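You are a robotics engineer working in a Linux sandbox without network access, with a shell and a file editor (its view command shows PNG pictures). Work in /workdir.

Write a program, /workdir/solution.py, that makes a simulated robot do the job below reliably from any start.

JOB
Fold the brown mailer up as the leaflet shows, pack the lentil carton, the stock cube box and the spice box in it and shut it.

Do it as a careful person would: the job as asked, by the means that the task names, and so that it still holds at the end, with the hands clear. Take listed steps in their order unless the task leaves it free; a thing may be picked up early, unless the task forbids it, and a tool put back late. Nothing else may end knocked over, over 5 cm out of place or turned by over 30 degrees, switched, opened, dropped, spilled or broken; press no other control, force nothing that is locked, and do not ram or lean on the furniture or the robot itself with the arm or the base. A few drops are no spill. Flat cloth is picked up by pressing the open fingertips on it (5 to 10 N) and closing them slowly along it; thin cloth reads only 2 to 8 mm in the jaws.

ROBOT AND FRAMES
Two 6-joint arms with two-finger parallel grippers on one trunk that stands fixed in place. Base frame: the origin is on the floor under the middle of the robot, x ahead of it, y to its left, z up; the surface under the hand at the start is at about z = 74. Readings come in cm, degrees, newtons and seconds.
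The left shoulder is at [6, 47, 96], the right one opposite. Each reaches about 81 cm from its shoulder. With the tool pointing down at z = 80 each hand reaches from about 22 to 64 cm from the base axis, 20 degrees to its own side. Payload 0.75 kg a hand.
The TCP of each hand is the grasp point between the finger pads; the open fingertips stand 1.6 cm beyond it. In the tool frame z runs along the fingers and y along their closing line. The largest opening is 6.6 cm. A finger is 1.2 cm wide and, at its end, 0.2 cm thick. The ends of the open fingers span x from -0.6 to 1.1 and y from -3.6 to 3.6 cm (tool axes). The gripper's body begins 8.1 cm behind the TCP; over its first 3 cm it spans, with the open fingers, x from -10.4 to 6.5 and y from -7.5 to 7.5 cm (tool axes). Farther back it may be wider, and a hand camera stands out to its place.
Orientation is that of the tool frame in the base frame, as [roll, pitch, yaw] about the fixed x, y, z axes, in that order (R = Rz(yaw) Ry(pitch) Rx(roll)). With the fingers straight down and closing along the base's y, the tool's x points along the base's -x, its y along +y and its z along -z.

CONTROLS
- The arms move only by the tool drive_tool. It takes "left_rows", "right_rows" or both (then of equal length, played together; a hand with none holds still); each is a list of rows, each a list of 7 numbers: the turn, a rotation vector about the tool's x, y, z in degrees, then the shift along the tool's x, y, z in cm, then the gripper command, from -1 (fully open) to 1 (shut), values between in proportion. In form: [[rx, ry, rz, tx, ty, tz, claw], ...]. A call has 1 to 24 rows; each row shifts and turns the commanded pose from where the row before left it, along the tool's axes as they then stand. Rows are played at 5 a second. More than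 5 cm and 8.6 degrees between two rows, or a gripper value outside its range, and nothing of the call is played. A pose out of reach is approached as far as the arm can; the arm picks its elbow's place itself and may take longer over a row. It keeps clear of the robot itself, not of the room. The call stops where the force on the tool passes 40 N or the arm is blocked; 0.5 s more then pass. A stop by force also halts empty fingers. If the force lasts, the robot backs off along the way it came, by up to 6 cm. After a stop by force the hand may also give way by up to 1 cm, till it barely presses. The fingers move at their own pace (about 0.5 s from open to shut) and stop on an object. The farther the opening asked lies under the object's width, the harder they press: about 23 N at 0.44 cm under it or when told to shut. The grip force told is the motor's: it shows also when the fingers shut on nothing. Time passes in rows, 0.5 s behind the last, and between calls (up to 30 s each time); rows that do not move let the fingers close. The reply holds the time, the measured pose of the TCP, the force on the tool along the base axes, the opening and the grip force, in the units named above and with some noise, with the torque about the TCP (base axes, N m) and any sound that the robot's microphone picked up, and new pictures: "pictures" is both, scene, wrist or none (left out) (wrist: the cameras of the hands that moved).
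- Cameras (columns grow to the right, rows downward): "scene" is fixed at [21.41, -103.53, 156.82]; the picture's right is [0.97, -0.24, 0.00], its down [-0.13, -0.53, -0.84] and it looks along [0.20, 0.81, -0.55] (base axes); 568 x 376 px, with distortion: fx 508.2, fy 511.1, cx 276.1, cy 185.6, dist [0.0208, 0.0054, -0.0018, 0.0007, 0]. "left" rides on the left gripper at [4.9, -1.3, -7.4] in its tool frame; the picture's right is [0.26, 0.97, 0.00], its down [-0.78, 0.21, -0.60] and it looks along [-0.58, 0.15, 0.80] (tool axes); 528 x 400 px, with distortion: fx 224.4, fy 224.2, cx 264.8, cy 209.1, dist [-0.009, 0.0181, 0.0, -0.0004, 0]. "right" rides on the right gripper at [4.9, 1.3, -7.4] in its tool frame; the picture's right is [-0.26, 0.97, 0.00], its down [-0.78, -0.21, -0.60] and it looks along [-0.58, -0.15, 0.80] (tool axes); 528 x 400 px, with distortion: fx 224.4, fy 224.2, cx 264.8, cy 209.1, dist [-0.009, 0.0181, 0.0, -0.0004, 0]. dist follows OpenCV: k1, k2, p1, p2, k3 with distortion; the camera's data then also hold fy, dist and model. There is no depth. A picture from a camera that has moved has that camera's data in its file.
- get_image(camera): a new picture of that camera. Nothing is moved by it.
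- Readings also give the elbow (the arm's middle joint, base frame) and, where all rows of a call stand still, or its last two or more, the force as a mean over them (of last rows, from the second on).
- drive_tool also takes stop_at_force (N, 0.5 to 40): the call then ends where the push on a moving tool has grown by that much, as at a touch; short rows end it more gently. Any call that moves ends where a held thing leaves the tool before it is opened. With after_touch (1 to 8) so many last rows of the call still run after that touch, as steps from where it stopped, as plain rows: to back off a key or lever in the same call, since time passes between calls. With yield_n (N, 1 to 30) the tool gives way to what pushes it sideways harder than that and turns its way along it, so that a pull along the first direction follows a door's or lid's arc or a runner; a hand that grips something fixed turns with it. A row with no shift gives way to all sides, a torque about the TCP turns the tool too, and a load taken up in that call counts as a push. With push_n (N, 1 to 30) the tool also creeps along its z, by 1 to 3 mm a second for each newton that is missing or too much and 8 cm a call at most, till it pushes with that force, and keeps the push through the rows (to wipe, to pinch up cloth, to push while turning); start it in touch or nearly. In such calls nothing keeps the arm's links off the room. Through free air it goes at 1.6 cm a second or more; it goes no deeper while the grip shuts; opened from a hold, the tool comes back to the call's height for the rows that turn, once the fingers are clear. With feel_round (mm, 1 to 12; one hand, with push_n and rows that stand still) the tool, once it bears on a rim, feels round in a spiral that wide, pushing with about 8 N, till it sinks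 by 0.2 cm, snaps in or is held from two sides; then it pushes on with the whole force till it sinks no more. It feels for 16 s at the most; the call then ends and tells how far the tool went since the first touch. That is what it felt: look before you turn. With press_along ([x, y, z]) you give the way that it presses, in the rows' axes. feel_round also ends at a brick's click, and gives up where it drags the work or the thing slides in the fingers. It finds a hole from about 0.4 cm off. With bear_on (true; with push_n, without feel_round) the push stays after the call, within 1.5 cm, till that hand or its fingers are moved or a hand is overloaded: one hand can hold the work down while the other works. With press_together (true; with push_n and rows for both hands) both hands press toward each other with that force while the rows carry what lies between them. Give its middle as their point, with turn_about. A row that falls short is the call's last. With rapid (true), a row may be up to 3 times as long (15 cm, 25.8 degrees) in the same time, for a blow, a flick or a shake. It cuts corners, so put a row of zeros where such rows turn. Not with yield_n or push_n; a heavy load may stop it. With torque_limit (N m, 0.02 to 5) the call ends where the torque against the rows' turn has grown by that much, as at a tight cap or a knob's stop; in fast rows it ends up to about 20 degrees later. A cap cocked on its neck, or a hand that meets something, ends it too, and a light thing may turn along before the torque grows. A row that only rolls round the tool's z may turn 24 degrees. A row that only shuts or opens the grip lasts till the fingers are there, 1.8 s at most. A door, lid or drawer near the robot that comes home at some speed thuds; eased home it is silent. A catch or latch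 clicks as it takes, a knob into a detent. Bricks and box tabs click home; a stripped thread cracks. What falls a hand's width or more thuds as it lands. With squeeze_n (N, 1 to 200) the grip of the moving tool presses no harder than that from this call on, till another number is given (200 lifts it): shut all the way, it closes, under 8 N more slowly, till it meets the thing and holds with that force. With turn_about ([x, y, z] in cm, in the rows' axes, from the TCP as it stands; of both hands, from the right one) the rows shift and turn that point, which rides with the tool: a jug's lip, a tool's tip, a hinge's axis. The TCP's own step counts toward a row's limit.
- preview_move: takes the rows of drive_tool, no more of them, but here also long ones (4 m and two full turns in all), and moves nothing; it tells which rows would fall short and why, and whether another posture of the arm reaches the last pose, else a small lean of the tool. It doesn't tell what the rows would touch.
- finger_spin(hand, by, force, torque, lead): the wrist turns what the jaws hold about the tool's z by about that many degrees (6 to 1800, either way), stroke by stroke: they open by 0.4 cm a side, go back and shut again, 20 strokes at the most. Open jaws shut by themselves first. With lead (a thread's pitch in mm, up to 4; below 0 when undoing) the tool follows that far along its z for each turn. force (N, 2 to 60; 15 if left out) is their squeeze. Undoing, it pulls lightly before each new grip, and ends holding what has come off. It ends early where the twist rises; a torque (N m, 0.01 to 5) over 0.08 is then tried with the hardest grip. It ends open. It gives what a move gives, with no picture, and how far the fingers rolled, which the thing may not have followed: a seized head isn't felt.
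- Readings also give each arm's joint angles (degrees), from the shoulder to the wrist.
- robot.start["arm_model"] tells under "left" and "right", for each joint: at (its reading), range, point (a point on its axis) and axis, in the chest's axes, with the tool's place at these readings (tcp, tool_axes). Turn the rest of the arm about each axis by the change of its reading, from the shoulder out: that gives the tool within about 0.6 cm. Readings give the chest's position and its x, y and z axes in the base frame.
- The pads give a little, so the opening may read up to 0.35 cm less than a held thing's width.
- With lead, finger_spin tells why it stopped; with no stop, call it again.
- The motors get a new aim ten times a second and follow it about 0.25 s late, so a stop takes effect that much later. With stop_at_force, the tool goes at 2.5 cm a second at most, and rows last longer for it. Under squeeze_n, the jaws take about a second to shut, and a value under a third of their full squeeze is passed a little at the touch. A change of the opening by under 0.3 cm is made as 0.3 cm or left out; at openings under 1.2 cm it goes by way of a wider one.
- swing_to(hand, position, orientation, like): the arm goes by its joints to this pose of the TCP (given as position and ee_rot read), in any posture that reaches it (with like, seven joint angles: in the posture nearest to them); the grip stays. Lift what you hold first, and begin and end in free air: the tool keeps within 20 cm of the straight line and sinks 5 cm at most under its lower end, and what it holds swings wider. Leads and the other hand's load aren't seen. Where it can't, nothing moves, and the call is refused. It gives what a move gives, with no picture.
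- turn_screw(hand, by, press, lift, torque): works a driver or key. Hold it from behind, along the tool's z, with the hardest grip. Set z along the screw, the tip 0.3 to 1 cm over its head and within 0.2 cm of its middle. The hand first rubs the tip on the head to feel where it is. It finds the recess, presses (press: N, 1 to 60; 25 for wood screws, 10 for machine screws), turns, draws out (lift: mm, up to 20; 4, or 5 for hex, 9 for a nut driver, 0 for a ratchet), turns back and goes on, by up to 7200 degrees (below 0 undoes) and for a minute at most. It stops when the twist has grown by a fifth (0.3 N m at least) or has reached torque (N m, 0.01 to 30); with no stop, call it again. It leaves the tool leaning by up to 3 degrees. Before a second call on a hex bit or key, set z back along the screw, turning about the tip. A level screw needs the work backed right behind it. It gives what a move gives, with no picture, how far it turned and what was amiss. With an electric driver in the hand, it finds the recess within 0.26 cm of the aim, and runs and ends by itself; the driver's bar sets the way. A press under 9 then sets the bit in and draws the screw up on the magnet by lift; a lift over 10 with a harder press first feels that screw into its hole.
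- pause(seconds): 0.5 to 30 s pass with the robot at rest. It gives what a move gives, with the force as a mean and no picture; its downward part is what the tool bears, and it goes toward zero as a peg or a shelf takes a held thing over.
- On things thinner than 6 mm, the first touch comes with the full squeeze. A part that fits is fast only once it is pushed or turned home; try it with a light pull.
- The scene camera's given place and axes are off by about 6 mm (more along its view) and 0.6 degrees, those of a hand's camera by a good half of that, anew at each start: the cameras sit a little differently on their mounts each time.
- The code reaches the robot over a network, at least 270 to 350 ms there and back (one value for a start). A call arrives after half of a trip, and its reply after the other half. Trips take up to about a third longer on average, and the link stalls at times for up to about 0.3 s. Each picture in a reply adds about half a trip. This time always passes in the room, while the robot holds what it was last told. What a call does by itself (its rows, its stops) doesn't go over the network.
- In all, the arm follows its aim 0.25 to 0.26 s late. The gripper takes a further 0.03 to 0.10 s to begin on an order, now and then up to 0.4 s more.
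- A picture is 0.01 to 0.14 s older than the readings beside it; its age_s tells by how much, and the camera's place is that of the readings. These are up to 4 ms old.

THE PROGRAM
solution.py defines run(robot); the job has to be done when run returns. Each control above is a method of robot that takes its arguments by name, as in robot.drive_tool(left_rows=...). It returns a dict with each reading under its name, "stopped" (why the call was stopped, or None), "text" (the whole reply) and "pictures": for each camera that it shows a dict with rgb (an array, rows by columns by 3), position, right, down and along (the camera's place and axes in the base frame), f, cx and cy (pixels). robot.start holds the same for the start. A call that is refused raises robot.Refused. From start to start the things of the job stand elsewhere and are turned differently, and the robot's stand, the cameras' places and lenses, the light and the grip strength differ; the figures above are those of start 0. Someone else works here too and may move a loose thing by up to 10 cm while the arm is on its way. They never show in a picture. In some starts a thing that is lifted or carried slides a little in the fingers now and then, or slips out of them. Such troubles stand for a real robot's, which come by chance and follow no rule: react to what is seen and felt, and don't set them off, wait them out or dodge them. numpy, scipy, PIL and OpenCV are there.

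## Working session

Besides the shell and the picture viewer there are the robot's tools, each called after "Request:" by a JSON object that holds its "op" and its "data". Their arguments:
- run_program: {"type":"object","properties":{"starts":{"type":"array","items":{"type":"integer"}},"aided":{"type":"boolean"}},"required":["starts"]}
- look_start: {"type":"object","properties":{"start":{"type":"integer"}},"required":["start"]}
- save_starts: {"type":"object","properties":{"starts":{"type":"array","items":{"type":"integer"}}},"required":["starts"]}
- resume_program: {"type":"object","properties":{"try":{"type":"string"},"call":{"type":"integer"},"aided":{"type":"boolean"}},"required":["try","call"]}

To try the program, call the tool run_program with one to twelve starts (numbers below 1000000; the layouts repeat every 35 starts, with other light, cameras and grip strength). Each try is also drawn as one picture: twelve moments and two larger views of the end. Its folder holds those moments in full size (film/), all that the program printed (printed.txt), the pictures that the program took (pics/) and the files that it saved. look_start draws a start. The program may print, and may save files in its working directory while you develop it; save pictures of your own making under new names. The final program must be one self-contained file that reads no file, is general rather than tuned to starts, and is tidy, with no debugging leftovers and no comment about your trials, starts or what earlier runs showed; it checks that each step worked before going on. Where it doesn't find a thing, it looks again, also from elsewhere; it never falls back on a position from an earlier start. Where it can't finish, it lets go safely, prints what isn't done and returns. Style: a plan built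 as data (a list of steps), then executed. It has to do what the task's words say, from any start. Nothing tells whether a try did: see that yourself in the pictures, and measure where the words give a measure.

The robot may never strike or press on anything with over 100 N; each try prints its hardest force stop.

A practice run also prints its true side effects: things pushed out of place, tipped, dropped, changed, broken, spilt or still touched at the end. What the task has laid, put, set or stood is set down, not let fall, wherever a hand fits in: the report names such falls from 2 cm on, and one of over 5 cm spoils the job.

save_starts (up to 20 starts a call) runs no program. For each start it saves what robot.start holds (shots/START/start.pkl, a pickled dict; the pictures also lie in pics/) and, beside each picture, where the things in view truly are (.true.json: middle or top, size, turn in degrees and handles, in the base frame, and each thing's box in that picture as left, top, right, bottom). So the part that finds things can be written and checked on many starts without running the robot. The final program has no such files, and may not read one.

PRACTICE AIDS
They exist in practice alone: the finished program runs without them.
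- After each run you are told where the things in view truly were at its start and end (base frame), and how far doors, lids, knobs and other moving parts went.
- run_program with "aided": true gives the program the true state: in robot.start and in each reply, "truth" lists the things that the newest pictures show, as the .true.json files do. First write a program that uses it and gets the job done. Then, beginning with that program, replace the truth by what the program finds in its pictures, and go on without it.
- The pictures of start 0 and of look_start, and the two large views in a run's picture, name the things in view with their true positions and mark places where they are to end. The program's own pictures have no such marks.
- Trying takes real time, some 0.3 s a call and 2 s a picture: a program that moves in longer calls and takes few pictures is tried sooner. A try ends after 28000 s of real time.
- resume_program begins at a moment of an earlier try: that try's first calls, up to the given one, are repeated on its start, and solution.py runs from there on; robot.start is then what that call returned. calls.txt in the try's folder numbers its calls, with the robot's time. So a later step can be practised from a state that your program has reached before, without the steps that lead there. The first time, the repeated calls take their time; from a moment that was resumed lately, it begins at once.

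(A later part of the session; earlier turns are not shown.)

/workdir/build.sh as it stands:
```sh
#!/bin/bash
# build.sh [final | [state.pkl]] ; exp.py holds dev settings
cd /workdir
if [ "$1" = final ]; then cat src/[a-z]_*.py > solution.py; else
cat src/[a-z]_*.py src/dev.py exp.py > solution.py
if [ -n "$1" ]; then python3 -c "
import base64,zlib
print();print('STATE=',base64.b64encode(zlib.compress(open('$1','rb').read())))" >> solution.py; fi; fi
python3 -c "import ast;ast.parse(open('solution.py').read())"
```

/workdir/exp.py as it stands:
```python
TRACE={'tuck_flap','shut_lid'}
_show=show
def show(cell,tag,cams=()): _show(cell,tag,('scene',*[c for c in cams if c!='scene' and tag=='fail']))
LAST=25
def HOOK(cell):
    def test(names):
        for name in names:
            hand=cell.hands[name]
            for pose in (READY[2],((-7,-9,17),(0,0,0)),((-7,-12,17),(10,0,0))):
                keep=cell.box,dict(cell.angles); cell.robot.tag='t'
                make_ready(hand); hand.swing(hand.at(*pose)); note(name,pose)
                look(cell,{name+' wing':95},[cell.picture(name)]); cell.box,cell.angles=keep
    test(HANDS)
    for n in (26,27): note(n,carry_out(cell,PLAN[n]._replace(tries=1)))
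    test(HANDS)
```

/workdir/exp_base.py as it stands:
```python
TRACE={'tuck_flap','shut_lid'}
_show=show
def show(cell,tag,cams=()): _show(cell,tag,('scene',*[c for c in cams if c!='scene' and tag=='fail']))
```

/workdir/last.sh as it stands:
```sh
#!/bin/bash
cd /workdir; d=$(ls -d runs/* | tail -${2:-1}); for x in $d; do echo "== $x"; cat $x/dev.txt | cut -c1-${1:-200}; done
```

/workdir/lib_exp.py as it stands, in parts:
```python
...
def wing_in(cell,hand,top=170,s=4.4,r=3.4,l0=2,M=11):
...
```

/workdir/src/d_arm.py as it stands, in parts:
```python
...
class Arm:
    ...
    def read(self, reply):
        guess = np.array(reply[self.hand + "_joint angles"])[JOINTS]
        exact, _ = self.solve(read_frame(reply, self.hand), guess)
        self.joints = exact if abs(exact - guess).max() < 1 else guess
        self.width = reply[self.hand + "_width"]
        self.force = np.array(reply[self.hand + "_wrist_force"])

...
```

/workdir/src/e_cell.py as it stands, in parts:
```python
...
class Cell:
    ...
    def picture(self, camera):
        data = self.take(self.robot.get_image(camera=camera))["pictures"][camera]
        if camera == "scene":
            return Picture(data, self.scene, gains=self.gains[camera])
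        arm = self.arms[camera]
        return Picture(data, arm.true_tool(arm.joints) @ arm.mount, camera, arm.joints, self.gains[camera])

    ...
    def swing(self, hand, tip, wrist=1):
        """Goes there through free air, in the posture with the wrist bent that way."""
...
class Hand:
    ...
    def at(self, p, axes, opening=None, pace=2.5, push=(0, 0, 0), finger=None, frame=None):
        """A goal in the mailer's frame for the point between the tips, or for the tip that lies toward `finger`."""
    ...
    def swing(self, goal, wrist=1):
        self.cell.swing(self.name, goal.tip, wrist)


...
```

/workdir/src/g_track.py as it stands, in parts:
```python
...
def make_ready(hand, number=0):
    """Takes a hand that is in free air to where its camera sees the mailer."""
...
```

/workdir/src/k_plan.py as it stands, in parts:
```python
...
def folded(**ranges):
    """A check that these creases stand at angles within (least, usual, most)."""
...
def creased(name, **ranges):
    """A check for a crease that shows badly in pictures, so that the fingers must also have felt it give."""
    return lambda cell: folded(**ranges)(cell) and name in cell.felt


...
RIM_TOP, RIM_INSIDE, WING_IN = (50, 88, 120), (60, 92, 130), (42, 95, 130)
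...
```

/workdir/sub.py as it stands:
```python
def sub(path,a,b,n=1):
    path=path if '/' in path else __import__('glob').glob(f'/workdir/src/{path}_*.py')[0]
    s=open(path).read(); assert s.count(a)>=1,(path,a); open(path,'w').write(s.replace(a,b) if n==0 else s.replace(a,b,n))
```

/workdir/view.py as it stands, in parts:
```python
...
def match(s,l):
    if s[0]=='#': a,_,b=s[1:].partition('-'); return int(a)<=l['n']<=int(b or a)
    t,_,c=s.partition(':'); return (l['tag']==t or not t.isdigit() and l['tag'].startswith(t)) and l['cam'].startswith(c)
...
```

```bash
cd /workdir && ./last.sh 170
```

```text
== runs/090_start1029
left ((-8, -13, 21), (30, 0, 0))
  look [39.3  1.6] -1.8 q[0.76] err [-0.2  0.2] 0.0 Lt=90/85 Lw=3/1 Rt=90/82 Ri=90/97
left ((-7, -9, 17), (0, 0, 0))
  look [39.2  1.7] -1.8 q[0.79] err [-0.2  0.2] -0.0 Lt=90/85 Lw=3/1 Rt=90/82 Ri=90/97
left ((-7, -12, 17), (10, 0, 0))
  look [39.3  1.6] -1.7 q[0.78] err [-0.2  0.2] 0.1 Lt=90/85 Lw=3/1 Rt=90/82 Ri=90/97
right ((-8, -13, 21), (30, 0, 0))
  look [39.2  1.7] -1.5 q[0.79] err [-0.2  0.2] 0.3 Lt=90/85 Rt=90/82 Ri=90/97 Rw=1/-1
right ((-7, -9, 17), (0, 0, 0))
  look [39.2  1.6] -1.4 q[0.79] err [-0.2  0.1] 0.4 Lt=90/85 Rt=90/82 Ri=90/97 Rw=3/-1
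right ((-7, -12, 17), (10, 0, 0))
  look [39.2  1.6] -1.4 q[0.77] err [-0.2  0.1] 0.4 Lt=90/85 Rt=90/82 Ri=90/97 Rw=3/-1
  look [39.4  1.7] -1.8 q[0.67] err [-0.1  0.1] 0.0 Lt=90/85 Lw=93/87 Rt=90/82 Ri=90/97
26 None
  look [39.5  1.7] -1.8 q[0.67] err [-0.   0.1] -0.0 Lt=90/85 Lw=92/87 Rt=90/82 Ri=90/97 Rw=39/96
27 it does not look right
left ((-8, -13, 21), (30, 0, 0))
  look [39.6  1.7] -1.7 q[0.64] err [0.  0.1] 0.1 Lt=90/85 Lw=91/87 Rt=90/82 Ri=90/97 Rw=37/96
left ((-7, -9, 17), (0, 0, 0))
  look [39.5  1.7] -1.7 q[0.66] err [-0.   0.1] 0.1 Lt=90/85 Lw=89/87 Rt=90/82 Ri=90/97 Rw=39/96
left ((-7, -12, 17), (10, 0, 0))
  look [39.6  1.7] -1.7 q[0.64] err [0.  0.1] 0.1 Lt=90/85 Lw=91/87 Rt=90/82 Ri=90/97 Rw=40/96
right ((-8, -13, 21), (30, 0, 0))
  look [39.6  1.6] -1.6 q[0.67] err [ 0. -0.] 0.2 Lt=90/85 Rt=90/82 Ri=90/97 Rw=102/96
right ((-7, -9, 17), (0, 0, 0))
  look [39.6  1.6] -1.3 q[0.67] err [ 0.1 -0. ] 0.5 Lt=90/85 Rt=90/82 Ri=90/97 Rw=101/96
right ((-7, -12, 17), (10, 0, 0))
  look [39.5  1.6] -1.6 q[0.69] err [-0.1 -0. ] 0.2 Lt=90/85 Lw=92/87 Rt=90/82 Ri=90/97 Rw=82/96
end #714
done
```

```bash
cd /workdir && python3 - <<'EOF'
from sub import sub
sub('k','''def placed(place,''','''def wing_in(name):
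    """A check of this wing, with one more picture from the front, where it would stick out if it were not in."""
    def check(cell):
        make_ready(cell.hands[name])
        cell.hands[name].swing(cell.hands[name].at((-7, -9, 17), (0, 0, 0)))
        return folded(**{f"{name} wing": WING_IN})(cell, [cell.picture(name)]) and f"{name} wing" in cell.felt
    return check


def placed(place,''')
sub('k','creased("left wing", left_wing=WING_IN)','wing_in("left")')
sub('k','creased("right wing", right_wing=WING_IN)','wing_in("right")')
EOF
./build.sh final; cat > t47.py <<'EOF'
import glob,re,collections,numpy as np
W={5:'Ri',6:'Rfe',7:'Li',8:'Lbe',9:'B lid Lbe Rbe',11:'F Lfe Rfe',12:'Rfe Rbe',13:'Lfe Lbe',14:'F B',15:'Lo Lt Li',17:'Ro Rt Ri',18:'Lo Ro',25:'flap',29:'lid flap'}
S=collections.defaultdict(list); T=collections.defaultdict(list)
for f in glob.glob('runs/07[4-8]*/dev.txt')+glob.glob('runs/089*/dev.txt'):
    for blk in re.split(r'\n(?=\d+ \w)',open(f).read()):
        m=re.match(r'(\d+) ',blk)
        if not m: continue
        n=int(m[1]); T[n].append(blk.count('  try')); looks=[l for l in blk.split('\n') if l.startswith('  look')]
        for l in looks:
            for k in W.get(n,'').split():
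                g=re.search(rf' {k}=(-?\d+)/(-?\d+)',l)
                if g: S[n,k].append((int(g[1]),int(g[2])))
for (n,k),v in sorted(S.items()):
    v=np.array(v); med=np.median(v[:,1]); ok=v[abs(v[:,1]-med)<7]; e=np.sort(ok[:,0]); print(n,k,len(ok),'/',len(v),'true',med,'est',e[:3],e[-3:])
print({n:dict(collections.Counter(v)) for n,v in sorted(T.items()) if max(v)>1})
EOF
python3 t47.py
```

```text
5 Ri 52 / 52 true 16.0 est [14 15 15] [18 18 18]
6 Rfe 52 / 52 true 19.0 est [16 16 16] [19 19 20]
7 Li 52 / 52 true 16.0 est [14 15 15] [18 18 18]
8 Lbe 52 / 52 true 17.0 est [13 13 13] [16 16 17]
9 Lbe 52 / 52 true -12.0 est [-16 -16 -16] [-8 -8 -7]
9 Rbe 1 / 1 true -19.0 est [-15] [-15]
9 lid 10 / 10 true 0.0 est [-1 -1 -1] [0 0 0]
11 Lfe 52 / 52 true -15.0 est [-17 -16 -16] [-12 -12  -9]
11 Rfe 52 / 52 true -8.0 est [-8 -8 -7] [ 9 18 20]
12 Rbe 52 / 52 true 93.0 est [82 86 86] [93 93 94]
12 Rfe 52 / 52 true 92.0 est [64 75 78] [101 101 106]
13 Lbe 51 / 51 true 94.0 est [89 89 89] [95 95 95]
13 Lfe 52 / 52 true 95.0 est [70 72 74] [ 99  99 105]
15 Li 51 / 52 true 99.0 est [72 80 81] [ 93  95 125]
15 Lo 52 / 52 true 90.0 est [85 86 87] [90 90 91]
15 Lt 51 / 52 true 80.0 est [64 65 94] [106 106 113]
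17 Ri 52 / 52 true 99.0 est [80 80 82] [ 98 102 129]
17 Ro 52 / 52 true 90.0 est [84 86 86] [91 91 92]
17 Rt 52 / 52 true 80.0 est [63 86 91] [105 106 106]
18 Lo 51 / 54 true 90.0 est [82 84 85] [90 90 90]
18 Ro 54 / 54 true 90.0 est [84 85 86] [91 91 91]
25 flap 50 / 50 true 61.0 est [60 60 60] [60 60 60]
29 flap 45 / 88 true 88.0 est [83 83 83] [ 92  94 100]
29 lid 45 / 82 true 91.0 est [86 86 86] [115 121 122]
{1: {1: 50, 2: 3}, 2: {1: 51, 2: 1}, 3: {1: 50, 2: 2}, 4: {2: 13, 1: 39}, 10: {2: 36, 1: 16}, 18: {1: 51, 3: 1}, 19: {1: 48, 2: 3}, 20: {1: 48, 2: 3}, 21: {1: 49, 2: 2}, 22: {1: 50, 2: 1}, 23: {1: 49, 4: 1, 2: 1}, 24: {1: 31, 3: 2, 2: 17}, 27: {1: 49, 2: 1}, 29: {2: 7, 1: 35, 3: 1, 4: 7}}
```

```bash
cd /workdir && python3 - <<'EOF'
from sub import sub
sub('k','(60, 92, 130)','(60, 92, 145)')
EOF
cp exp_base.py exp.py; ./build.sh final && diff old/final_088.py solution.py; grep -c "dev harness" solution.py; cp solution.py old/final_091.py; cp -r src old/src_091
```

```text
1836a1837,1845
> def wing_in(name):
>     """A check of this wing, with one more picture from the front, where it would stick out if it were not in."""
>     def check(cell):
>         make_ready(cell.hands[name])
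>         cell.hands[name].swing(cell.hands[name].at((-7, -9, 17), (0, 0, 0)))
>         return folded(**{f"{name} wing": WING_IN})(cell, [cell.picture(name)]) and f"{name} wing" in cell.felt
>     return check
> 
> 
1870c1879
< RIM_TOP, RIM_INSIDE, WING_IN = (50, 88, 120), (60, 92, 130), (42, 95, 130)
---
> RIM_TOP, RIM_INSIDE, WING_IN = (50, 88, 120), (60, 92, 145), (42, 95, 130)
1900,1901c1909,1910
<     Step("fold the left wing in", fold_wing, ("left",), creased("left wing", left_wing=WING_IN)),
<     Step("fold the right wing in", fold_wing, ("right",), creased("right wing", right_wing=WING_IN)),
---
>     Step("fold the left wing in", fold_wing, ("left",), wing_in("left")),
>     Step("fold the right wing in", fold_wing, ("right",), wing_in("right")),
0
```

Request:
{"op": "run_program", "data": {"starts": [1029,1034,1035,1036,1037,1038,1039,1040,1042,1043,1044,1045]}}

```text
start 1029: the program ran to its end; ended at 1327 s after 662 calls; force stops 0; side effects: none; picture: runs/091_start1029/film.png
truly, at the start (base frame, cm): brown mailer middle [30.8, -5.0, 74.1], turned -89.0 degrees; lentil carton middle [47.6, 31.2, 74.9], turned -108.0 degrees; brown mailer inside top [31.2, -5.0, 74.3], turned -89.0 degrees; stock cube box middle [53.2, 22.5, 74.9], turned -101.0 degrees; spice box middle [52.0, -25.6, 74.9], turned -78.0 degrees; brown mailer back wall middle [39.6, -4.8, 74.1], turned to -0.0 degrees (shut 90.0, open 0.0); brown mailer right outer wall middle [31.1, -17.7, 74.1], turned to -0.0 degrees (shut 90.0, open 0.0); brown mailer right back ear middle [39.7, -16.9, 74.1], turned to 0.0 degrees (shut 90.0, open 0.0); brown mailer left inner wall middle [30.5, 14.2, 74.1], turned to 0.0 degrees (shut 90.0, open 0.0); brown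 mailer front wall middle [22.1, -5.2, 74.1], turned to 0.0 degrees (shut 90.0, open 0.0); brown mailer right wall top middle [31.1, -21.0, 74.1], turned to 0.0 degrees (shut 90.0, open 0.0); brown mailer left wall top middle [30.5, 11.0, 74.1], turned to 0.0 degrees (shut 90.0, open 0.0); brown mailer left back ear middle [39.3, 7.3, 74.1], turned to 0.0 degrees (shut 90.0, open 0.0); brown mailer right front ear middle [22.4, -17.3, 74.1], turned to -0.0 degrees (shut 90.0, open 0.0); brown mailer lid middle [48.3, -4.7, 74.1], turned to -0.0 degrees (shut 90.0, open 0.0); brown mailer left outer wall middle [30.6, 7.8, 74.1], turned to -0.0 degrees (shut 90.0, open 0.0)
truly, at the end (base frame, cm): brown mailer right wall top middle [38.1, -8.2, 80.0], turned to 83.3 degrees (shut 90.0, open 0.0); brown mailer left wall top middle [38.7, 10.9, 80.0], turned to 87.7 degrees (shut 90.0, open 0.0); brown mailer right outer wall middle [38.1, -8.5, 77.1], turned to 89.6 degrees (shut 90.0, open 0.0); brown mailer right inner wall middle [38.1, -7.8, 77.2], turned to 96.0 degrees (shut 90.0, open 0.0); brown mailer left outer wall middle [38.7, 11.2, 77.1], turned to 89.5 degrees (shut 90.0, open 0.0); brown mailer right lid wing middle [38.1, -7.1, 77.6], turned to 95.2 degrees (shut 90.0, open 0.0); brown mailer left lid wing middle [38.6, 10.0, 77.6], turned to 92.7 degrees (shut 90.0, open 0.0); brown mailer left inner wall middle [38.7, 10.5, 77.1], turned to 91.6 degrees (shut 90.0, open 0.0); eight-sided hub middle [26.0, -38.5, 77.9], turned -90.0 degrees; brown mailer lid middle [38.4, 1.4, 79.7], turned to 90.7 degrees (shut 90.0, open 0.0); brown mailer front wall middle [32.4, 1.6, 77.0], turned to 89.1 degrees (shut 90.0, open 0.0); brown mailer tuck flap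 middle [32.7, 1.5, 77.0], turned to 88.8 degrees (shut 90.0, open 0.0); marble foot middle [40.0, -38.5, 76.7], turned -90.0 degrees; brown mailer back wall middle [44.2, 1.2, 77.1], turned to 91.3 degrees (shut 90.0, open 0.0); yoghurt maker cover middle [34.2, 56.0, 79.6], turned 180.0 degrees; square post middle [54.5, -43.0, 75.2], turned -98.0 degrees
truly, parts that move: brown mailer back wall turns from 90 (shut) to 0 (open) degrees: -0 at the start, -0 to 149.2 on the way, 91.3 at the end; brown mailer right outer wall turns from 90 (shut) to 0 (open) degrees: -0 at the start, -0.2 to 90.6 on the way, 89.6 at the end; brown mailer right back ear turns from 90 (shut) to 0 (open) degrees: 0 at the start, -16.5 to 161.3 on the way, 89.5 at the end; brown mailer left inner wall turns from 90 (shut) to 0 (open) degrees: 0 at the start, -0.4 to 108.7 on the way, 91.6 at the end; brown mailer front wall turns from 90 (shut) to 0 (open) degrees: 0 at the start, 0 to 149.5 on the way, 89.1 at the end; brown mailer right wall top turns from 90 (shut) to 0 (open) degrees: 0 at the start, -0.2 to 99 on the way, 83.3 at the end; brown mailer left wall top turns from 90 (shut) to 0 (open) degrees: 0 at the start, -0.1 to 99 on the way, 87.7 at the end; brown mailer left back ear turns from 90 (shut) to 0 (open) degrees: 0 at the start, -39.3 to 160.7 on the way, 89.5 at the end
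The mailer is folded, packed and shut.

start 1034: the program ran to its end; ended at 1357 s after 687 calls; force stops 0; side effects: none; picture: runs/091_start1034/film.png
truly, at the start (base frame, cm): brown mailer middle [31.0, -2.4, 74.1], turned -100.0 degrees; lentil carton middle [39.4, 33.0, 74.9], turned -97.0 degrees; brown mailer inside top [31.3, -2.5, 74.3], turned -100.0 degrees; stock cube box middle [47.1, 21.2, 74.9], turned -111.0 degrees; spice box middle [52.3, -23.5, 74.9], turned -117.0 degrees; brown mailer right outer wall middle [28.6, -14.9, 74.1], turned to -0.0 degrees (shut 90.0, open 0.0); brown mailer right back ear middle [37.3, -15.9, 74.1], turned to 0.0 degrees (shut 90.0, open 0.0); brown mailer right wall top middle [28.1, -18.1, 74.1], turned to 0.0 degrees (shut 90.0, open 0.0); brown mailer right inner wall middle [27.5, -21.3, 74.1], turned to 0.0 degrees (shut 90.0, open 0.0); brown mailer left wall top middle [33.8, 13.3, 74.1], turned to 0.0 degrees (shut 90.0, open 0.0); brown mailer left inner wall middle [34.4, 16.4, 74.1], turned to 0.0 degrees (shut 90.0, open 0.0); brown mailer back wall middle [39.6, -4.0, 74.1], turned to -0.0 degrees (shut 90.0, open 0.0); brown mailer left outer wall middle [33.3, 10.1, 74.1], turned to -0.0 degrees (shut 90.0, open 0.0); brown mailer right front ear middle [20.2, -12.7, 74.1], turned to -0.0 degrees (shut 90.0, open 0.0); brown mailer left front ear middle [24.6, 11.1, 74.1], turned to -0.0 degrees (shut 90.0, open 0.0); brown mailer right lid wing middle [46.3, -16.2, 74.1], turned to 0.0 degrees (shut 90.0, open 0.0)
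truly, at the end (base frame, cm): brown mailer right wall top middle [38.5, -7.9, 80.0], turned to 84.2 degrees (shut 90.0, open 0.0); brown mailer left wall top middle [38.5, 11.1, 79.9], turned to 92.7 degrees (shut 90.0, open 0.0); brown mailer left outer wall middle [38.5, 11.5, 77.1], turned to 89.5 degrees (shut 90.0, open 0.0); brown mailer right outer wall middle [38.5, -8.2, 77.1], turned to 89.5 degrees (shut 90.0, open 0.0); brown mailer right inner wall middle [38.5, -7.5, 77.2], turned to 95.0 degrees (shut 90.0, open 0.0); brown mailer left lid wing middle [38.5, 10.2, 77.6], turned to 92.5 degrees (shut 90.0, open 0.0); brown mailer left inner wall middle [38.5, 10.8, 77.1], turned to 86.6 degrees (shut 90.0, open 0.0); brown mailer right lid wing middle [38.5, -6.8, 77.6], turned to 96.2 degrees (shut 90.0, open 0.0); eight-sided hub middle [26.0, -38.5, 77.9], turned -90.0 degrees; brown mailer lid middle [38.5, 1.6, 79.7], turned to 91.0 degrees (shut 90.0, open 0.0); brown mailer front wall middle [32.6, 1.6, 77.0], turned to 89.1 degrees (shut 90.0, open 0.0); brown mailer tuck flap middle [32.9, 1.6, 76.9], turned to 88.6 degrees (shut 90.0, open 0.0); marble foot middle [40.0, -38.5, 76.7], turned -90.0 degrees; brown mailer back wall middle [44.4, 1.6, 77.1], turned to 91.3 degrees (shut 90.0, open 0.0); yoghurt maker cover middle [34.2, 56.0, 79.6], turned 180.0 degrees; square post middle [54.5, -43.0, 75.2], turned -98.0 degrees
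truly, parts that move: brown mailer right outer wall turns from 90 (shut) to 0 (open) degrees: -0 at the start, -0.2 to 90.5 on the way, 89.5 at the end; brown mailer right back ear turns from 90 (shut) to 0 (open) degrees: 0 at the start, -16.3 to 162.8 on the way, 89.5 at the end; brown mailer right wall top turns from 90 (shut) to 0 (open) degrees: 0 at the start, -0.1 to 98.8 on the way, 84.2 at the end; brown mailer right inner wall turns from 90 (shut) to 0 (open) degrees: 0 at the start, 0 to 110.4 on the way, 95 at the end; brown mailer left wall top turns from 90 (shut) to 0 (open) degrees: 0 at the start, 0 to 98.7 on the way, 92.7 at the end; brown mailer left inner wall turns from 90 (shut) to 0 (open) degrees: 0 at the start, -0.2 to 109.2 on the way, 86.6 at the end; brown mailer back wall turns from 90 (shut) to 0 (open) degrees: -0 at the start, -0.1 to 149.2 on the way, 91.3 at the end; brown mailer left outer wall turns from 90 (shut) to 0 (open) degrees: -0 at the start, -0.2 to 90.6 on the way, 89.5 at the end
The mailer is folded, packed and shut.

start 1035: the program ran to its end; ended at 1229 s after 589 calls; force stops 0; side effects: none; picture: runs/091_start1035/film.png
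truly, at the start (base frame, cm): brown mailer middle [33.1, -6.1, 74.1], turned -83.0 degrees; lentil carton middle [50.3, 28.6, 74.9], turned -106.0 degrees; brown mailer inside top [33.5, -6.0, 74.3], turned -83.0 degrees; stock cube box middle [49.8, 18.0, 74.9], turned -99.0 degrees; spice box middle [50.7, -25.7, 74.9], turned -94.0 degrees; brown mailer right outer wall middle [34.6, -18.7, 74.1], turned to -0.0 degrees (shut 90.0, open 0.0); brown mailer left inner wall middle [30.8, 13.0, 74.1], turned to 0.0 degrees (shut 90.0, open 0.0); brown mailer left wall top middle [31.2, 9.8, 74.1], turned to 0.0 degrees (shut 90.0, open 0.0); brown mailer front wall middle [24.4, -7.1, 74.1], turned to 0.0 degrees (shut 90.0, open 0.0); brown mailer right wall top middle [35.0, -21.9, 74.1], turned to 0.0 degrees (shut 90.0, open 0.0); brown mailer right front ear middle [25.9, -19.1, 74.1], turned to -0.0 degrees (shut 90.0, open 0.0); brown mailer back wall middle [41.8, -5.0, 74.1], turned to -0.0 degrees (shut 90.0, open 0.0); brown mailer right back ear middle [43.1, -17.1, 74.1], turned to 0.0 degrees (shut 90.0, open 0.0); brown mailer left outer wall middle [31.6, 6.6, 74.1], turned to -0.0 degrees (shut 90.0, open 0.0); brown mailer right inner wall middle [35.3, -25.1, 74.1], turned to 0.0 degrees (shut 90.0, open 0.0); brown mailer left back ear middle [40.3, 7.0, 74.1], turned to 0.0 degrees (shut 90.0, open 0.0)
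truly, at the end (base frame, cm): brown mailer right wall top middle [39.0, -8.4, 80.0], turned to 83.4 degrees (shut 90.0, open 0.0); brown mailer left wall top middle [39.8, 10.6, 80.0], turned to 81.3 degrees (shut 90.0, open 0.0); brown mailer right outer wall middle [39.0, -8.8, 77.1], turned to 89.6 degrees (shut 90.0, open 0.0); brown mailer right inner wall middle [39.0, -8.1, 77.2], turned to 95.8 degrees (shut 90.0, open 0.0); brown mailer left outer wall middle [39.8, 10.9, 77.1], turned to 89.6 degrees (shut 90.0, open 0.0); brown mailer right lid wing middle [39.1, -7.4, 77.6], turned to 96.0 degrees (shut 90.0, open 0.0); brown mailer left inner wall middle [39.8, 10.2, 77.2], turned to 98.0 degrees (shut 90.0, open 0.0); brown mailer left lid wing middle [39.7, 9.7, 77.6], turned to 91.1 degrees (shut 90.0, open 0.0); eight-sided hub middle [26.0, -38.5, 77.9], turned -90.0 degrees; brown mailer lid middle [39.4, 1.1, 79.7], turned to 91.0 degrees (shut 90.0, open 0.0); brown mailer front wall middle [33.5, 1.3, 77.0], turned to 89.1 degrees (shut 90.0, open 0.0); brown mailer tuck flap middle [33.8, 1.3, 76.9], turned to 88.6 degrees (shut 90.0, open 0.0); marble foot middle [40.0, -38.5, 76.7], turned -90.0 degrees; brown mailer back wall middle [45.2, 0.8, 77.1], turned to 91.3 degrees (shut 90.0, open 0.0); yoghurt maker cover middle [34.2, 56.0, 79.6], turned 180.0 degrees; square post middle [54.5, -43.0, 75.2], turned -98.0 degrees
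truly, parts that move: brown mailer right outer wall turns from 90 (shut) to 0 (open) degrees: -0 at the start, -0.2 to 90.5 on the way, 89.6 at the end; brown mailer left inner wall turns from 90 (shut) to 0 (open) degrees: 0 at the start, -0.1 to 110.3 on the way, 98 at the end; brown mailer left wall top turns from 90 (shut) to 0 (open) degrees: 0 at the start, 0 to 99 on the way, 81.3 at the end; brown mailer front wall turns from 90 (shut) to 0 (open) degrees: 0 at the start, 0 to 149.1 on the way, 89.1 at the end; brown mailer right wall top turns from 90 (shut) to 0 (open) degrees: 0 at the start, -0.2 to 98.2 on the way, 83.4 at the end; brown mailer right front ear turns from 90 (shut) to 0 (open) degrees: -0 at the start, -36.6 to 160.4 on the way, 89.5 at the end; brown mailer back wall turns from 90 (shut) to 0 (open) degrees: -0 at the start, -0 to 149.1 on the way, 91.3 at the end; brown mailer right back ear turns from 90 (shut) to 0 (open) degrees: 0 at the start, -16.1 to 161.7 on the way, 89.5 at the end
The mailer is folded, packed and shut.

start 1036: the program ran to its end; ended at 1323 s after 652 calls; force stops 1, the hardest at 40 N; side effects: none; picture: runs/091_start1036/film.png
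truly, at the start (base frame, cm): brown mailer middle [30.0, -0.3, 74.1], turned -93.0 degrees; lentil carton middle [40.5, 31.7, 74.9], turned -73.0 degrees; brown mailer inside top [30.4, -0.3, 74.3], turned -93.0 degrees; stock cube box middle [45.7, 21.8, 74.9], turned -60.0 degrees; spice box middle [49.0, -25.6, 74.9], turned -79.0 degrees; brown mailer left wall top middle [30.8, 15.7, 74.1], turned to 0.0 degrees (shut 90.0, open 0.0); brown mailer left outer wall middle [30.7, 12.5, 74.1], turned to -0.0 degrees (shut 90.0, open 0.0); brown mailer left inner wall middle [31.0, 18.9, 74.1], turned to 0.0 degrees (shut 90.0, open 0.0); brown mailer right outer wall middle [29.3, -13.0, 74.1], turned to -0.0 degrees (shut 90.0, open 0.0); brown mailer right wall top middle [29.2, -16.2, 74.1], turned to 0.0 degrees (shut 90.0, open 0.0); brown mailer left back ear middle [39.3, 11.4, 74.1], turned to 0.0 degrees (shut 90.0, open 0.0); brown mailer right front ear middle [20.7, -11.9, 74.1], turned to -0.0 degrees (shut 90.0, open 0.0); brown mailer left front ear middle [22.0, 12.3, 74.1], turned to -0.0 degrees (shut 90.0, open 0.0); brown mailer front wall middle [21.2, 0.2, 74.1], turned to 0.0 degrees (shut 90.0, open 0.0); brown mailer right back ear middle [38.0, -12.8, 74.1], turned to 0.0 degrees (shut 90.0, open 0.0); brown mailer right inner wall middle [29.0, -19.4, 74.1], turned to 0.0 degrees (shut 90.0, open 0.0)
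truly, at the end (base frame, cm): brown mailer right wall top middle [38.3, -8.0, 80.0], turned to 83.9 degrees (shut 90.0, open 0.0); brown mailer left wall top middle [39.2, 11.1, 80.0], turned to 87.7 degrees (shut 90.0, open 0.0); brown mailer right outer wall middle [38.3, -8.3, 77.1], turned to 89.5 degrees (shut 90.0, open 0.0); brown mailer right inner wall middle [38.3, -7.6, 77.2], turned to 95.4 degrees (shut 90.0, open 0.0); brown mailer right lid wing middle [38.4, -6.9, 77.6], turned to 96.8 degrees (shut 90.0, open 0.0); brown mailer left outer wall middle [39.2, 11.4, 77.1], turned to 89.5 degrees (shut 90.0, open 0.0); brown mailer left inner wall middle [39.2, 10.7, 77.1], turned to 91.6 degrees (shut 90.0, open 0.0); brown mailer left lid wing middle [39.1, 10.1, 77.6], turned to 93.3 degrees (shut 90.0, open 0.0); eight-sided hub middle [26.0, -38.5, 77.9], turned -90.0 degrees; brown mailer lid middle [38.8, 1.5, 79.7], turned to 91.0 degrees (shut 90.0, open 0.0); brown mailer front wall middle [32.8, 1.8, 77.0], turned to 89.1 degrees (shut 90.0, open 0.0); brown mailer tuck flap middle [33.1, 1.8, 76.9], turned to 88.6 degrees (shut 90.0, open 0.0); marble foot middle [40.0, -38.5, 76.7], turned -90.0 degrees; brown mailer back wall middle [44.6, 1.3, 77.1], turned to 91.3 degrees (shut 90.0, open 0.0); yoghurt maker cover middle [34.2, 56.0, 79.6], turned 180.0 degrees; square post middle [54.5, -43.0, 75.2], turned -98.0 degrees
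truly, parts that move: brown mailer left wall top turns from 90 (shut) to 0 (open) degrees: 0 at the start, -2.1 to 98.7 on the way, 87.7 at the end; brown mailer left outer wall turns from 90 (shut) to 0 (open) degrees: -0 at the start, -0.2 to 90.6 on the way, 89.5 at the end; brown mailer left inner wall turns from 90 (shut) to 0 (open) degrees: 0 at the start, 0 to 109.8 on the way, 91.6 at the end; brown mailer right outer wall turns from 90 (shut) to 0 (open) degrees: -0 at the start, -0.2 to 90.5 on the way, 89.5 at the end; brown mailer right wall top turns from 90 (shut) to 0 (open) degrees: 0 at the start, -0.1 to 98.2 on the way, 83.9 at the end; brown mailer left back ear turns from 90 (shut) to 0 (open) degrees: 0 at the start, -39.5 to 161.5 on the way, 89.5 at the end; brown mailer right front ear turns from 90 (shut) to 0 (open) degrees: -0 at the start, -36.6 to 160.5 on the way, 89.5 at the end; brown mailer left front ear turns from 90 (shut) to 0 (open) degrees: -0 at the start, -32.7 to 165.4 on the way, 89.5 at the end
The mailer is folded, packed and shut.

start 1037: the program ran to its end; ended at 1333 s after 659 calls; force stops 0; side effects: none; picture: runs/091_start1037/film.png
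truly, at the start (base frame, cm): brown mailer middle [34.6, -3.6, 74.1], turned -81.0 degrees; lentil carton middle [49.8, 31.4, 74.9], turned -119.0 degrees; brown mailer inside top [35.0, -3.5, 74.3], turned -81.0 degrees; stock cube box middle [51.5, 20.6, 74.9], turned -106.0 degrees; spice box middle [52.1, -25.0, 74.9], turned -102.0 degrees; brown mailer right outer wall middle [36.6, -16.2, 74.1], turned to -0.0 degrees (shut 90.0, open 0.0); brown mailer right back ear middle [45.1, -14.2, 74.1], turned to 0.0 degrees (shut 90.0, open 0.0); brown mailer right wall top middle [37.1, -19.4, 74.1], turned to 0.0 degrees (shut 90.0, open 0.0); brown mailer right inner wall middle [37.6, -22.5, 74.1], turned to 0.0 degrees (shut 90.0, open 0.0); brown mailer back wall middle [43.3, -2.2, 74.1], turned to -0.0 degrees (shut 90.0, open 0.0); brown mailer right front ear middle [27.9, -16.9, 74.1], turned to -0.0 degrees (shut 90.0, open 0.0); brown mailer right lid wing middle [53.6, -11.5, 74.1], turned to 0.0 degrees (shut 90.0, open 0.0); brown mailer front wall middle [25.9, -5.0, 74.1], turned to 0.0 degrees (shut 90.0, open 0.0); brown mailer lid middle [51.8, -0.8, 74.1], turned to -0.0 degrees (shut 90.0, open 0.0); brown mailer left inner wall middle [31.6, 15.4, 74.1], turned to 0.0 degrees (shut 90.0, open 0.0); brown mailer left wall top middle [32.1, 12.2, 74.1], turned to 0.0 degrees (shut 90.0, open 0.0)
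truly, at the end (base frame, cm): brown mailer right wall top middle [38.9, -7.9, 80.0], turned to 83.4 degrees (shut 90.0, open 0.0); brown mailer left wall top middle [38.8, 11.1, 79.9], turned to 93.7 degrees (shut 90.0, open 0.0); brown mailer right outer wall middle [38.9, -8.3, 77.1], turned to 89.6 degrees (shut 90.0, open 0.0); brown mailer left outer wall middle [38.8, 11.4, 77.1], turned to 89.5 degrees (shut 90.0, open 0.0); brown mailer right inner wall middle [38.9, -7.6, 77.2], turned to 95.8 degrees (shut 90.0, open 0.0); brown mailer right lid wing middle [38.9, -6.9, 77.6], turned to 95.5 degrees (shut 90.0, open 0.0); brown mailer left lid wing middle [38.8, 10.2, 77.6], turned to 93.4 degrees (shut 90.0, open 0.0); brown mailer left inner wall middle [38.8, 10.7, 77.1], turned to 85.6 degrees (shut 90.0, open 0.0); eight-sided hub middle [26.0, -38.5, 77.9], turned -90.0 degrees; brown mailer lid middle [38.9, 1.6, 79.7], turned to 91.0 degrees (shut 90.0, open 0.0); brown mailer front wall middle [32.9, 1.6, 77.0], turned to 89.1 degrees (shut 90.0, open 0.0); brown mailer tuck flap middle [33.2, 1.6, 76.9], turned to 88.6 degrees (shut 90.0, open 0.0); marble foot middle [40.0, -38.5, 76.7], turned -90.0 degrees; brown mailer back wall middle [44.7, 1.6, 77.1], turned to 91.3 degrees (shut 90.0, open 0.0); yoghurt maker cover middle [34.2, 56.0, 79.6], turned 180.0 degrees; square post middle [54.5, -43.0, 75.2], turned -98.0 degrees
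truly, parts that move: brown mailer right outer wall turns from 90 (shut) to 0 (open) degrees: -0 at the start, -0.2 to 90.5 on the way, 89.6 at the end; brown mailer right back ear turns from 90 (shut) to 0 (open) degrees: 0 at the start, -15.6 to 162.1 on the way, 89.5 at the end; brown mailer right wall top turns from 90 (shut) to 0 (open) degrees: 0 at the start, -0.1 to 98.2 on the way, 83.4 at the end; brown mailer right inner wall turns from 90 (shut) to 0 (open) degrees: 0 at the start, 0 to 111 on the way, 95.8 at the end; brown mailer back wall turns from 90 (shut) to 0 (open) degrees: -0 at the start, -0.1 to 148.9 on the way, 91.3 at the end; brown mailer right front ear turns from 90 (shut) to 0 (open) degrees: -0 at the start, -36.5 to 157.8 on the way, 89.5 at the end; brown mailer right lid wing turns from 90 (shut) to 0 (open) degrees: 0 at the start, -1.6 to 166.2 on the way, 95.5 at the end; brown mailer front wall turns from 90 (shut) to 0 (open) degrees: 0 at the start, 0 to 149.2 on the way, 89.1 at the end
The mailer is folded, packed and shut.

start 1038: the program ran to its end; ended at 1220 s after 619 calls; force stops 0; side effects: none; picture: runs/091_start1038/film.png
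truly, at the start (base frame, cm): brown mailer middle [33.7, -0.5, 74.1], turned -98.0 degrees; lentil carton middle [46.9, 30.6, 74.9], turned -111.0 degrees; brown mailer inside top [34.1, -0.6, 74.3], turned -98.0 degrees; stock cube box middle [47.8, 21.4, 74.9], turned -61.0 degrees; spice box middle [56.9, -24.8, 74.9], turned -69.0 degrees; brown mailer left inner wall middle [36.3, 18.5, 74.1], turned to 0.0 degrees (shut 90.0, open 0.0); brown mailer left wall top middle [35.9, 15.3, 74.1], turned to 0.0 degrees (shut 90.0, open 0.0); brown mailer right outer wall middle [32.0, -13.1, 74.1], turned to -0.0 degrees (shut 90.0, open 0.0); brown mailer right wall top middle [31.5, -16.3, 74.1], turned to 0.0 degrees (shut 90.0, open 0.0); brown mailer right inner wall middle [31.1, -19.5, 74.1], turned to 0.0 degrees (shut 90.0, open 0.0); brown mailer left outer wall middle [35.5, 12.1, 74.1], turned to -0.0 degrees (shut 90.0, open 0.0); brown mailer right back ear middle [40.6, -13.7, 74.1], turned to 0.0 degrees (shut 90.0, open 0.0); brown mailer right front ear middle [23.5, -11.3, 74.1], turned to -0.0 degrees (shut 90.0, open 0.0); brown mailer left back ear middle [44.0, 10.3, 74.1], turned to 0.0 degrees (shut 90.0, open 0.0); brown mailer left front ear middle [26.8, 12.7, 74.1], turned to -0.0 degrees (shut 90.0, open 0.0); brown mailer back wall middle [42.4, -1.7, 74.1], turned to -0.0 degrees (shut 90.0, open 0.0)
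truly, at the end (base frame, cm): brown mailer middle [39.2, 0.7, 74.1], turned -92.0 degrees; lentil carton middle [40.6, 4.9, 75.2], turned -92.0 degrees; brown mailer inside top [39.6, 0.7, 74.3], turned -92.0 degrees; stock cube box middle [41.4, -4.9, 75.2], turned -94.0 degrees; spice box middle [41.1, -11.8, 74.9], turned -92.0 degrees; brown mailer left wall top middle [39.6, 10.2, 80.0], turned to 82.5 degrees (shut 90.0, open 0.0); brown mailer left lid wing middle [45.5, 11.3, 85.8], turned to 1.2 degrees (shut 90.0, open 0.0); brown mailer right lid wing middle [44.7, -10.4, 85.8], turned to -1.5 degrees (shut 90.0, open 0.0); brown mailer left front ear middle [36.3, 10.3, 76.9], turned to 89.8 degrees (shut 90.0, open 0.0); brown mailer right wall top middle [38.8, -8.8, 80.0], turned to 84.4 degrees (shut 90.0, open 0.0); brown mailer left outer wall middle [39.6, 10.5, 77.1], turned to 89.6 degrees (shut 90.0, open 0.0); brown mailer left inner wall middle [39.6, 9.8, 77.2], turned to 96.8 degrees (shut 90.0, open 0.0); brown mailer right outer wall middle [38.8, -9.2, 77.1], turned to 89.5 degrees (shut 90.0, open 0.0); brown mailer right inner wall middle [38.8, -8.4, 77.2], turned to 94.8 degrees (shut 90.0, open 0.0); eight-sided hub middle [26.0, -38.5, 77.9], turned -90.0 degrees; marble foot middle [40.0, -38.5, 76.7], turned -90.0 degrees
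truly, parts that move: brown mailer left inner wall turns from 90 (shut) to 0 (open) degrees: 0 at the start, 0 to 110.7 on the way, 96.8 at the end; brown mailer left wall top turns from 90 (shut) to 0 (open) degrees: 0 at the start, -0.1 to 98.7 on the way, 82.5 at the end; brown mailer right outer wall turns from 90 (shut) to 0 (open) degrees: -0 at the start, -0.2 to 90.5 on the way, 89.5 at the end; brown mailer right wall top turns from 90 (shut) to 0 (open) degrees: 0 at the start, -0.2 to 98.1 on the way, 84.4 at the end; brown mailer right inner wall turns from 90 (shut) to 0 (open) degrees: 0 at the start, 0 to 108.1 on the way, 94.8 at the end; brown mailer left outer wall turns from 90 (shut) to 0 (open) degrees: -0 at the start, -0.2 to 90.6 on the way, 89.6 at the end; brown mailer right back ear turns from 90 (shut) to 0 (open) degrees: 0 at the start, -16.5 to 161.5 on the way, 89.5 at the end; brown mailer right front ear turns from 90 (shut) to 0 (open) degrees: -0 at the start, -36.7 to 158 on the way, 89.5 at the end
Could not pack the spice box: the spice box is not between the fingers.
Not done: pack the spice box; make room for the wings; crease the tuck flap; fold the left wing in; fold the right wing in; set the box straight; shut the lid.

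start 1039: the program ran to its end; ended at 1416 s after 676 calls; force stops 0; side effects: none; picture: runs/091_start1039/film.png
truly, at the start (base frame, cm): brown mailer middle [32.8, -8.1, 74.1], turned -69.0 degrees; lentil carton middle [48.9, 30.8, 74.9], turned -83.0 degrees; brown mailer inside top [33.1, -7.9, 74.3], turned -69.0 degrees; stock cube box middle [52.0, 15.2, 74.9], turned -62.0 degrees; spice box middle [55.5, -24.1, 74.9], turned -95.0 degrees; brown mailer left back ear middle [36.6, 6.3, 74.1], turned to 0.0 degrees (shut 90.0, open 0.0); brown mailer left lid wing middle [45.3, 8.3, 74.1], turned to 0.0 degrees (shut 90.0, open 0.0); brown mailer left inner wall middle [26.0, 9.9, 74.1], turned to 0.0 degrees (shut 90.0, open 0.0); brown mailer left wall top middle [27.1, 6.9, 74.1], turned to 0.0 degrees (shut 90.0, open 0.0); brown mailer left outer wall middle [28.2, 3.9, 74.1], turned to -0.0 degrees (shut 90.0, open 0.0); brown mailer front wall middle [24.5, -11.2, 74.1], turned to 0.0 degrees (shut 90.0, open 0.0); brown mailer lid middle [49.1, -1.9, 74.1], turned to -0.0 degrees (shut 90.0, open 0.0); brown mailer back wall middle [41.0, -4.9, 74.1], turned to -0.0 degrees (shut 90.0, open 0.0); brown mailer right front ear middle [28.9, -22.5, 74.1], turned to -0.0 degrees (shut 90.0, open 0.0); brown mailer left front ear middle [20.4, 0.2, 74.1], turned to -0.0 degrees (shut 90.0, open 0.0); brown mailer right outer wall middle [37.3, -20.0, 74.1], turned to -0.0 degrees (shut 90.0, open 0.0)
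truly, at the end (base frame, cm): brown mailer right wall top middle [37.8, -8.4, 80.0], turned to 84.0 degrees (shut 90.0, open 0.0); brown mailer left wall top middle [38.5, 10.6, 79.9], turned to 92.3 degrees (shut 90.0, open 0.0); brown mailer right outer wall middle [37.8, -8.8, 77.1], turned to 89.5 degrees (shut 90.0, open 0.0); brown mailer right inner wall middle [37.8, -8.1, 77.2], turned to 95.3 degrees (shut 90.0, open 0.0); brown mailer left outer wall middle [38.5, 10.9, 77.1], turned to 89.5 degrees (shut 90.0, open 0.0); brown mailer right lid wing middle [37.8, -7.4, 77.6], turned to 95.0 degrees (shut 90.0, open 0.0); brown mailer left lid wing middle [38.4, 9.7, 77.6], turned to 92.9 degrees (shut 90.0, open 0.0); brown mailer left inner wall middle [38.5, 10.2, 77.1], turned to 87.0 degrees (shut 90.0, open 0.0); eight-sided hub middle [26.0, -38.5, 77.9], turned -90.0 degrees; brown mailer lid middle [38.2, 1.1, 79.7], turned to 90.9 degrees (shut 90.0, open 0.0); brown mailer front wall middle [32.2, 1.3, 77.0], turned to 89.1 degrees (shut 90.0, open 0.0); brown mailer tuck flap middle [32.5, 1.3, 77.0], turned to 88.7 degrees (shut 90.0, open 0.0); marble foot middle [40.0, -38.5, 76.7], turned -90.0 degrees; brown mailer back wall middle [44.0, 0.9, 77.1], turned to 91.3 degrees (shut 90.0, open 0.0); yoghurt maker cover middle [34.2, 56.0, 79.6], turned 180.0 degrees; square post middle [54.5, -43.0, 75.2], turned -98.0 degrees
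truly, parts that move: brown mailer left back ear turns from 90 (shut) to 0 (open) degrees: 0 at the start, -39.1 to 162.4 on the way, 89.5 at the end; brown mailer left lid wing turns from 90 (shut) to 0 (open) degrees: 0 at the start, 0 to 161.3 on the way, 92.9 at the end; brown mailer left inner wall turns from 90 (shut) to 0 (open) degrees: 0 at the start, 0 to 109.3 on the way, 87 at the end; brown mailer left wall top turns from 90 (shut) to 0 (open) degrees: 0 at the start, -0.1 to 98.8 on the way, 92.3 at the end; brown mailer left outer wall turns from 90 (shut) to 0 (open) degrees: -0 at the start, -0.2 to 90.6 on the way, 89.5 at the end; brown mailer front wall turns from 90 (shut) to 0 (open) degrees: 0 at the start, 0 to 149.7 on the way, 89.1 at the end; brown mailer lid turns from 90 (shut) to 0 (open) degrees: -0 at the start, -4.8 to 90.9 on the way, 90.9 at the end; brown mailer back wall turns from 90 (shut) to 0 (open) degrees: -0 at the start, -0.4 to 149.5 on the way, 91.3 at the end
The mailer is folded, packed and shut.

start 1040: the program ran to its end; ended at 1307 s after 617 calls; force stops 0; side effects: none; picture: runs/091_start1040/film.png
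truly, at the start (base frame, cm): brown mailer middle [35.1, -2.3, 74.1], turned -64.0 degrees; lentil carton middle [51.5, 30.6, 74.9], turned -61.0 degrees; brown mailer inside top [35.4, -2.1, 74.3], turned -64.0 degrees; stock cube box middle [55.1, 20.7, 74.9], turned -87.0 degrees; spice box middle [55.5, -25.3, 74.9], turned -96.0 degrees; brown mailer right front ear middle [32.6, -17.0, 74.1], turned to -0.0 degrees (shut 90.0, open 0.0); brown mailer right outer wall middle [40.7, -13.7, 74.1], turned to -0.0 degrees (shut 90.0, open 0.0); brown mailer left lid wing middle [46.1, 15.2, 74.1], turned to 0.0 degrees (shut 90.0, open 0.0); brown mailer front wall middle [27.2, -6.1, 74.1], turned to 0.0 degrees (shut 90.0, open 0.0); brown mailer left back ear middle [37.5, 12.4, 74.1], turned to 0.0 degrees (shut 90.0, open 0.0); brown mailer right wall top middle [42.1, -16.6, 74.1], turned to 0.0 degrees (shut 90.0, open 0.0); brown mailer right inner wall middle [43.5, -19.5, 74.1], turned to 0.0 degrees (shut 90.0, open 0.0); brown mailer left inner wall middle [26.6, 14.9, 74.1], turned to 0.0 degrees (shut 90.0, open 0.0); brown mailer left wall top middle [28.0, 12.1, 74.1], turned to 0.0 degrees (shut 90.0, open 0.0); brown mailer right back ear middle [48.2, -9.3, 74.1], turned to 0.0 degrees (shut 90.0, open 0.0); brown mailer left outer wall middle [29.4, 9.2, 74.1], turned to -0.0 degrees (shut 90.0, open 0.0)
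truly, at the end (base frame, cm): brown mailer right wall top middle [39.2, -8.1, 80.0], turned to 83.8 degrees (shut 90.0, open 0.0); brown mailer left wall top middle [39.7, 10.9, 80.0], turned to 81.7 degrees (shut 90.0, open 0.0); brown mailer right outer wall middle [39.2, -8.5, 77.1], turned to 89.6 degrees (shut 90.0, open 0.0); brown mailer left outer wall middle [39.7, 11.2, 77.1], turned to 89.6 degrees (shut 90.0, open 0.0); brown mailer right inner wall middle [39.2, -7.8, 77.2], turned to 95.4 degrees (shut 90.0, open 0.0); brown mailer right lid wing middle [39.2, -7.1, 77.6], turned to 95.0 degrees (shut 90.0, open 0.0); brown mailer left inner wall middle [39.7, 10.5, 77.2], turned to 97.5 degrees (shut 90.0, open 0.0); brown mailer left lid wing middle [39.6, 10.0, 77.6], turned to 92.6 degrees (shut 90.0, open 0.0); eight-sided hub middle [26.0, -38.5, 77.9], turned -90.0 degrees; brown mailer lid middle [39.4, 1.4, 79.7], turned to 91.0 degrees (shut 90.0, open 0.0); brown mailer front wall middle [33.5, 1.5, 77.0], turned to 89.1 degrees (shut 90.0, open 0.0); brown mailer tuck flap middle [33.8, 1.5, 76.9], turned to 88.6 degrees (shut 90.0, open 0.0); marble foot middle [40.0, -38.5, 76.7], turned -90.0 degrees; brown mailer back wall middle [45.2, 1.2, 77.1], turned to 91.3 degrees (shut 90.0, open 0.0); yoghurt maker cover middle [34.2, 56.0, 79.6], turned 180.0 degrees; square post middle [54.5, -43.0, 75.2], turned -98.0 degrees
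truly, parts that move: brown mailer right front ear turns from 90 (shut) to 0 (open) degrees: -0 at the start, -36.5 to 161.1 on the way, 89.5 at the end; brown mailer right outer wall turns from 90 (shut) to 0 (open) degrees: -0 at the start, -0.2 to 90.5 on the way, 89.6 at the end; brown mailer left lid wing turns from 90 (shut) to 0 (open) degrees: 0 at the start, 0 to 160.4 on the way, 92.6 at the end; brown mailer front wall turns from 90 (shut) to 0 (open) degrees: 0 at the start, 0 to 148.7 on the way, 89.1 at the end; brown mailer left back ear turns from 90 (shut) to 0 (open) degrees: 0 at the start, -37.8 to 159.3 on the way, 89.5 at the end; brown mailer right wall top turns from 90 (shut) to 0 (open) degrees: 0 at the start, -0.1 to 98.8 on the way, 83.8 at the end; brown mailer right inner wall turns from 90 (shut) to 0 (open) degrees: 0 at the start, 0 to 109.2 on the way, 95.4 at the end; brown mailer left inner wall turns from 90 (shut) to 0 (open) degrees: 0 at the start, 0 to 110.1 on the way, 97.5 at the end
The mailer is folded, packed and shut.

start 1042: the program ran to its end; ended at 1346 s after 652 calls; force stops 0; side effects: none; picture: runs/091_start1042/film.png
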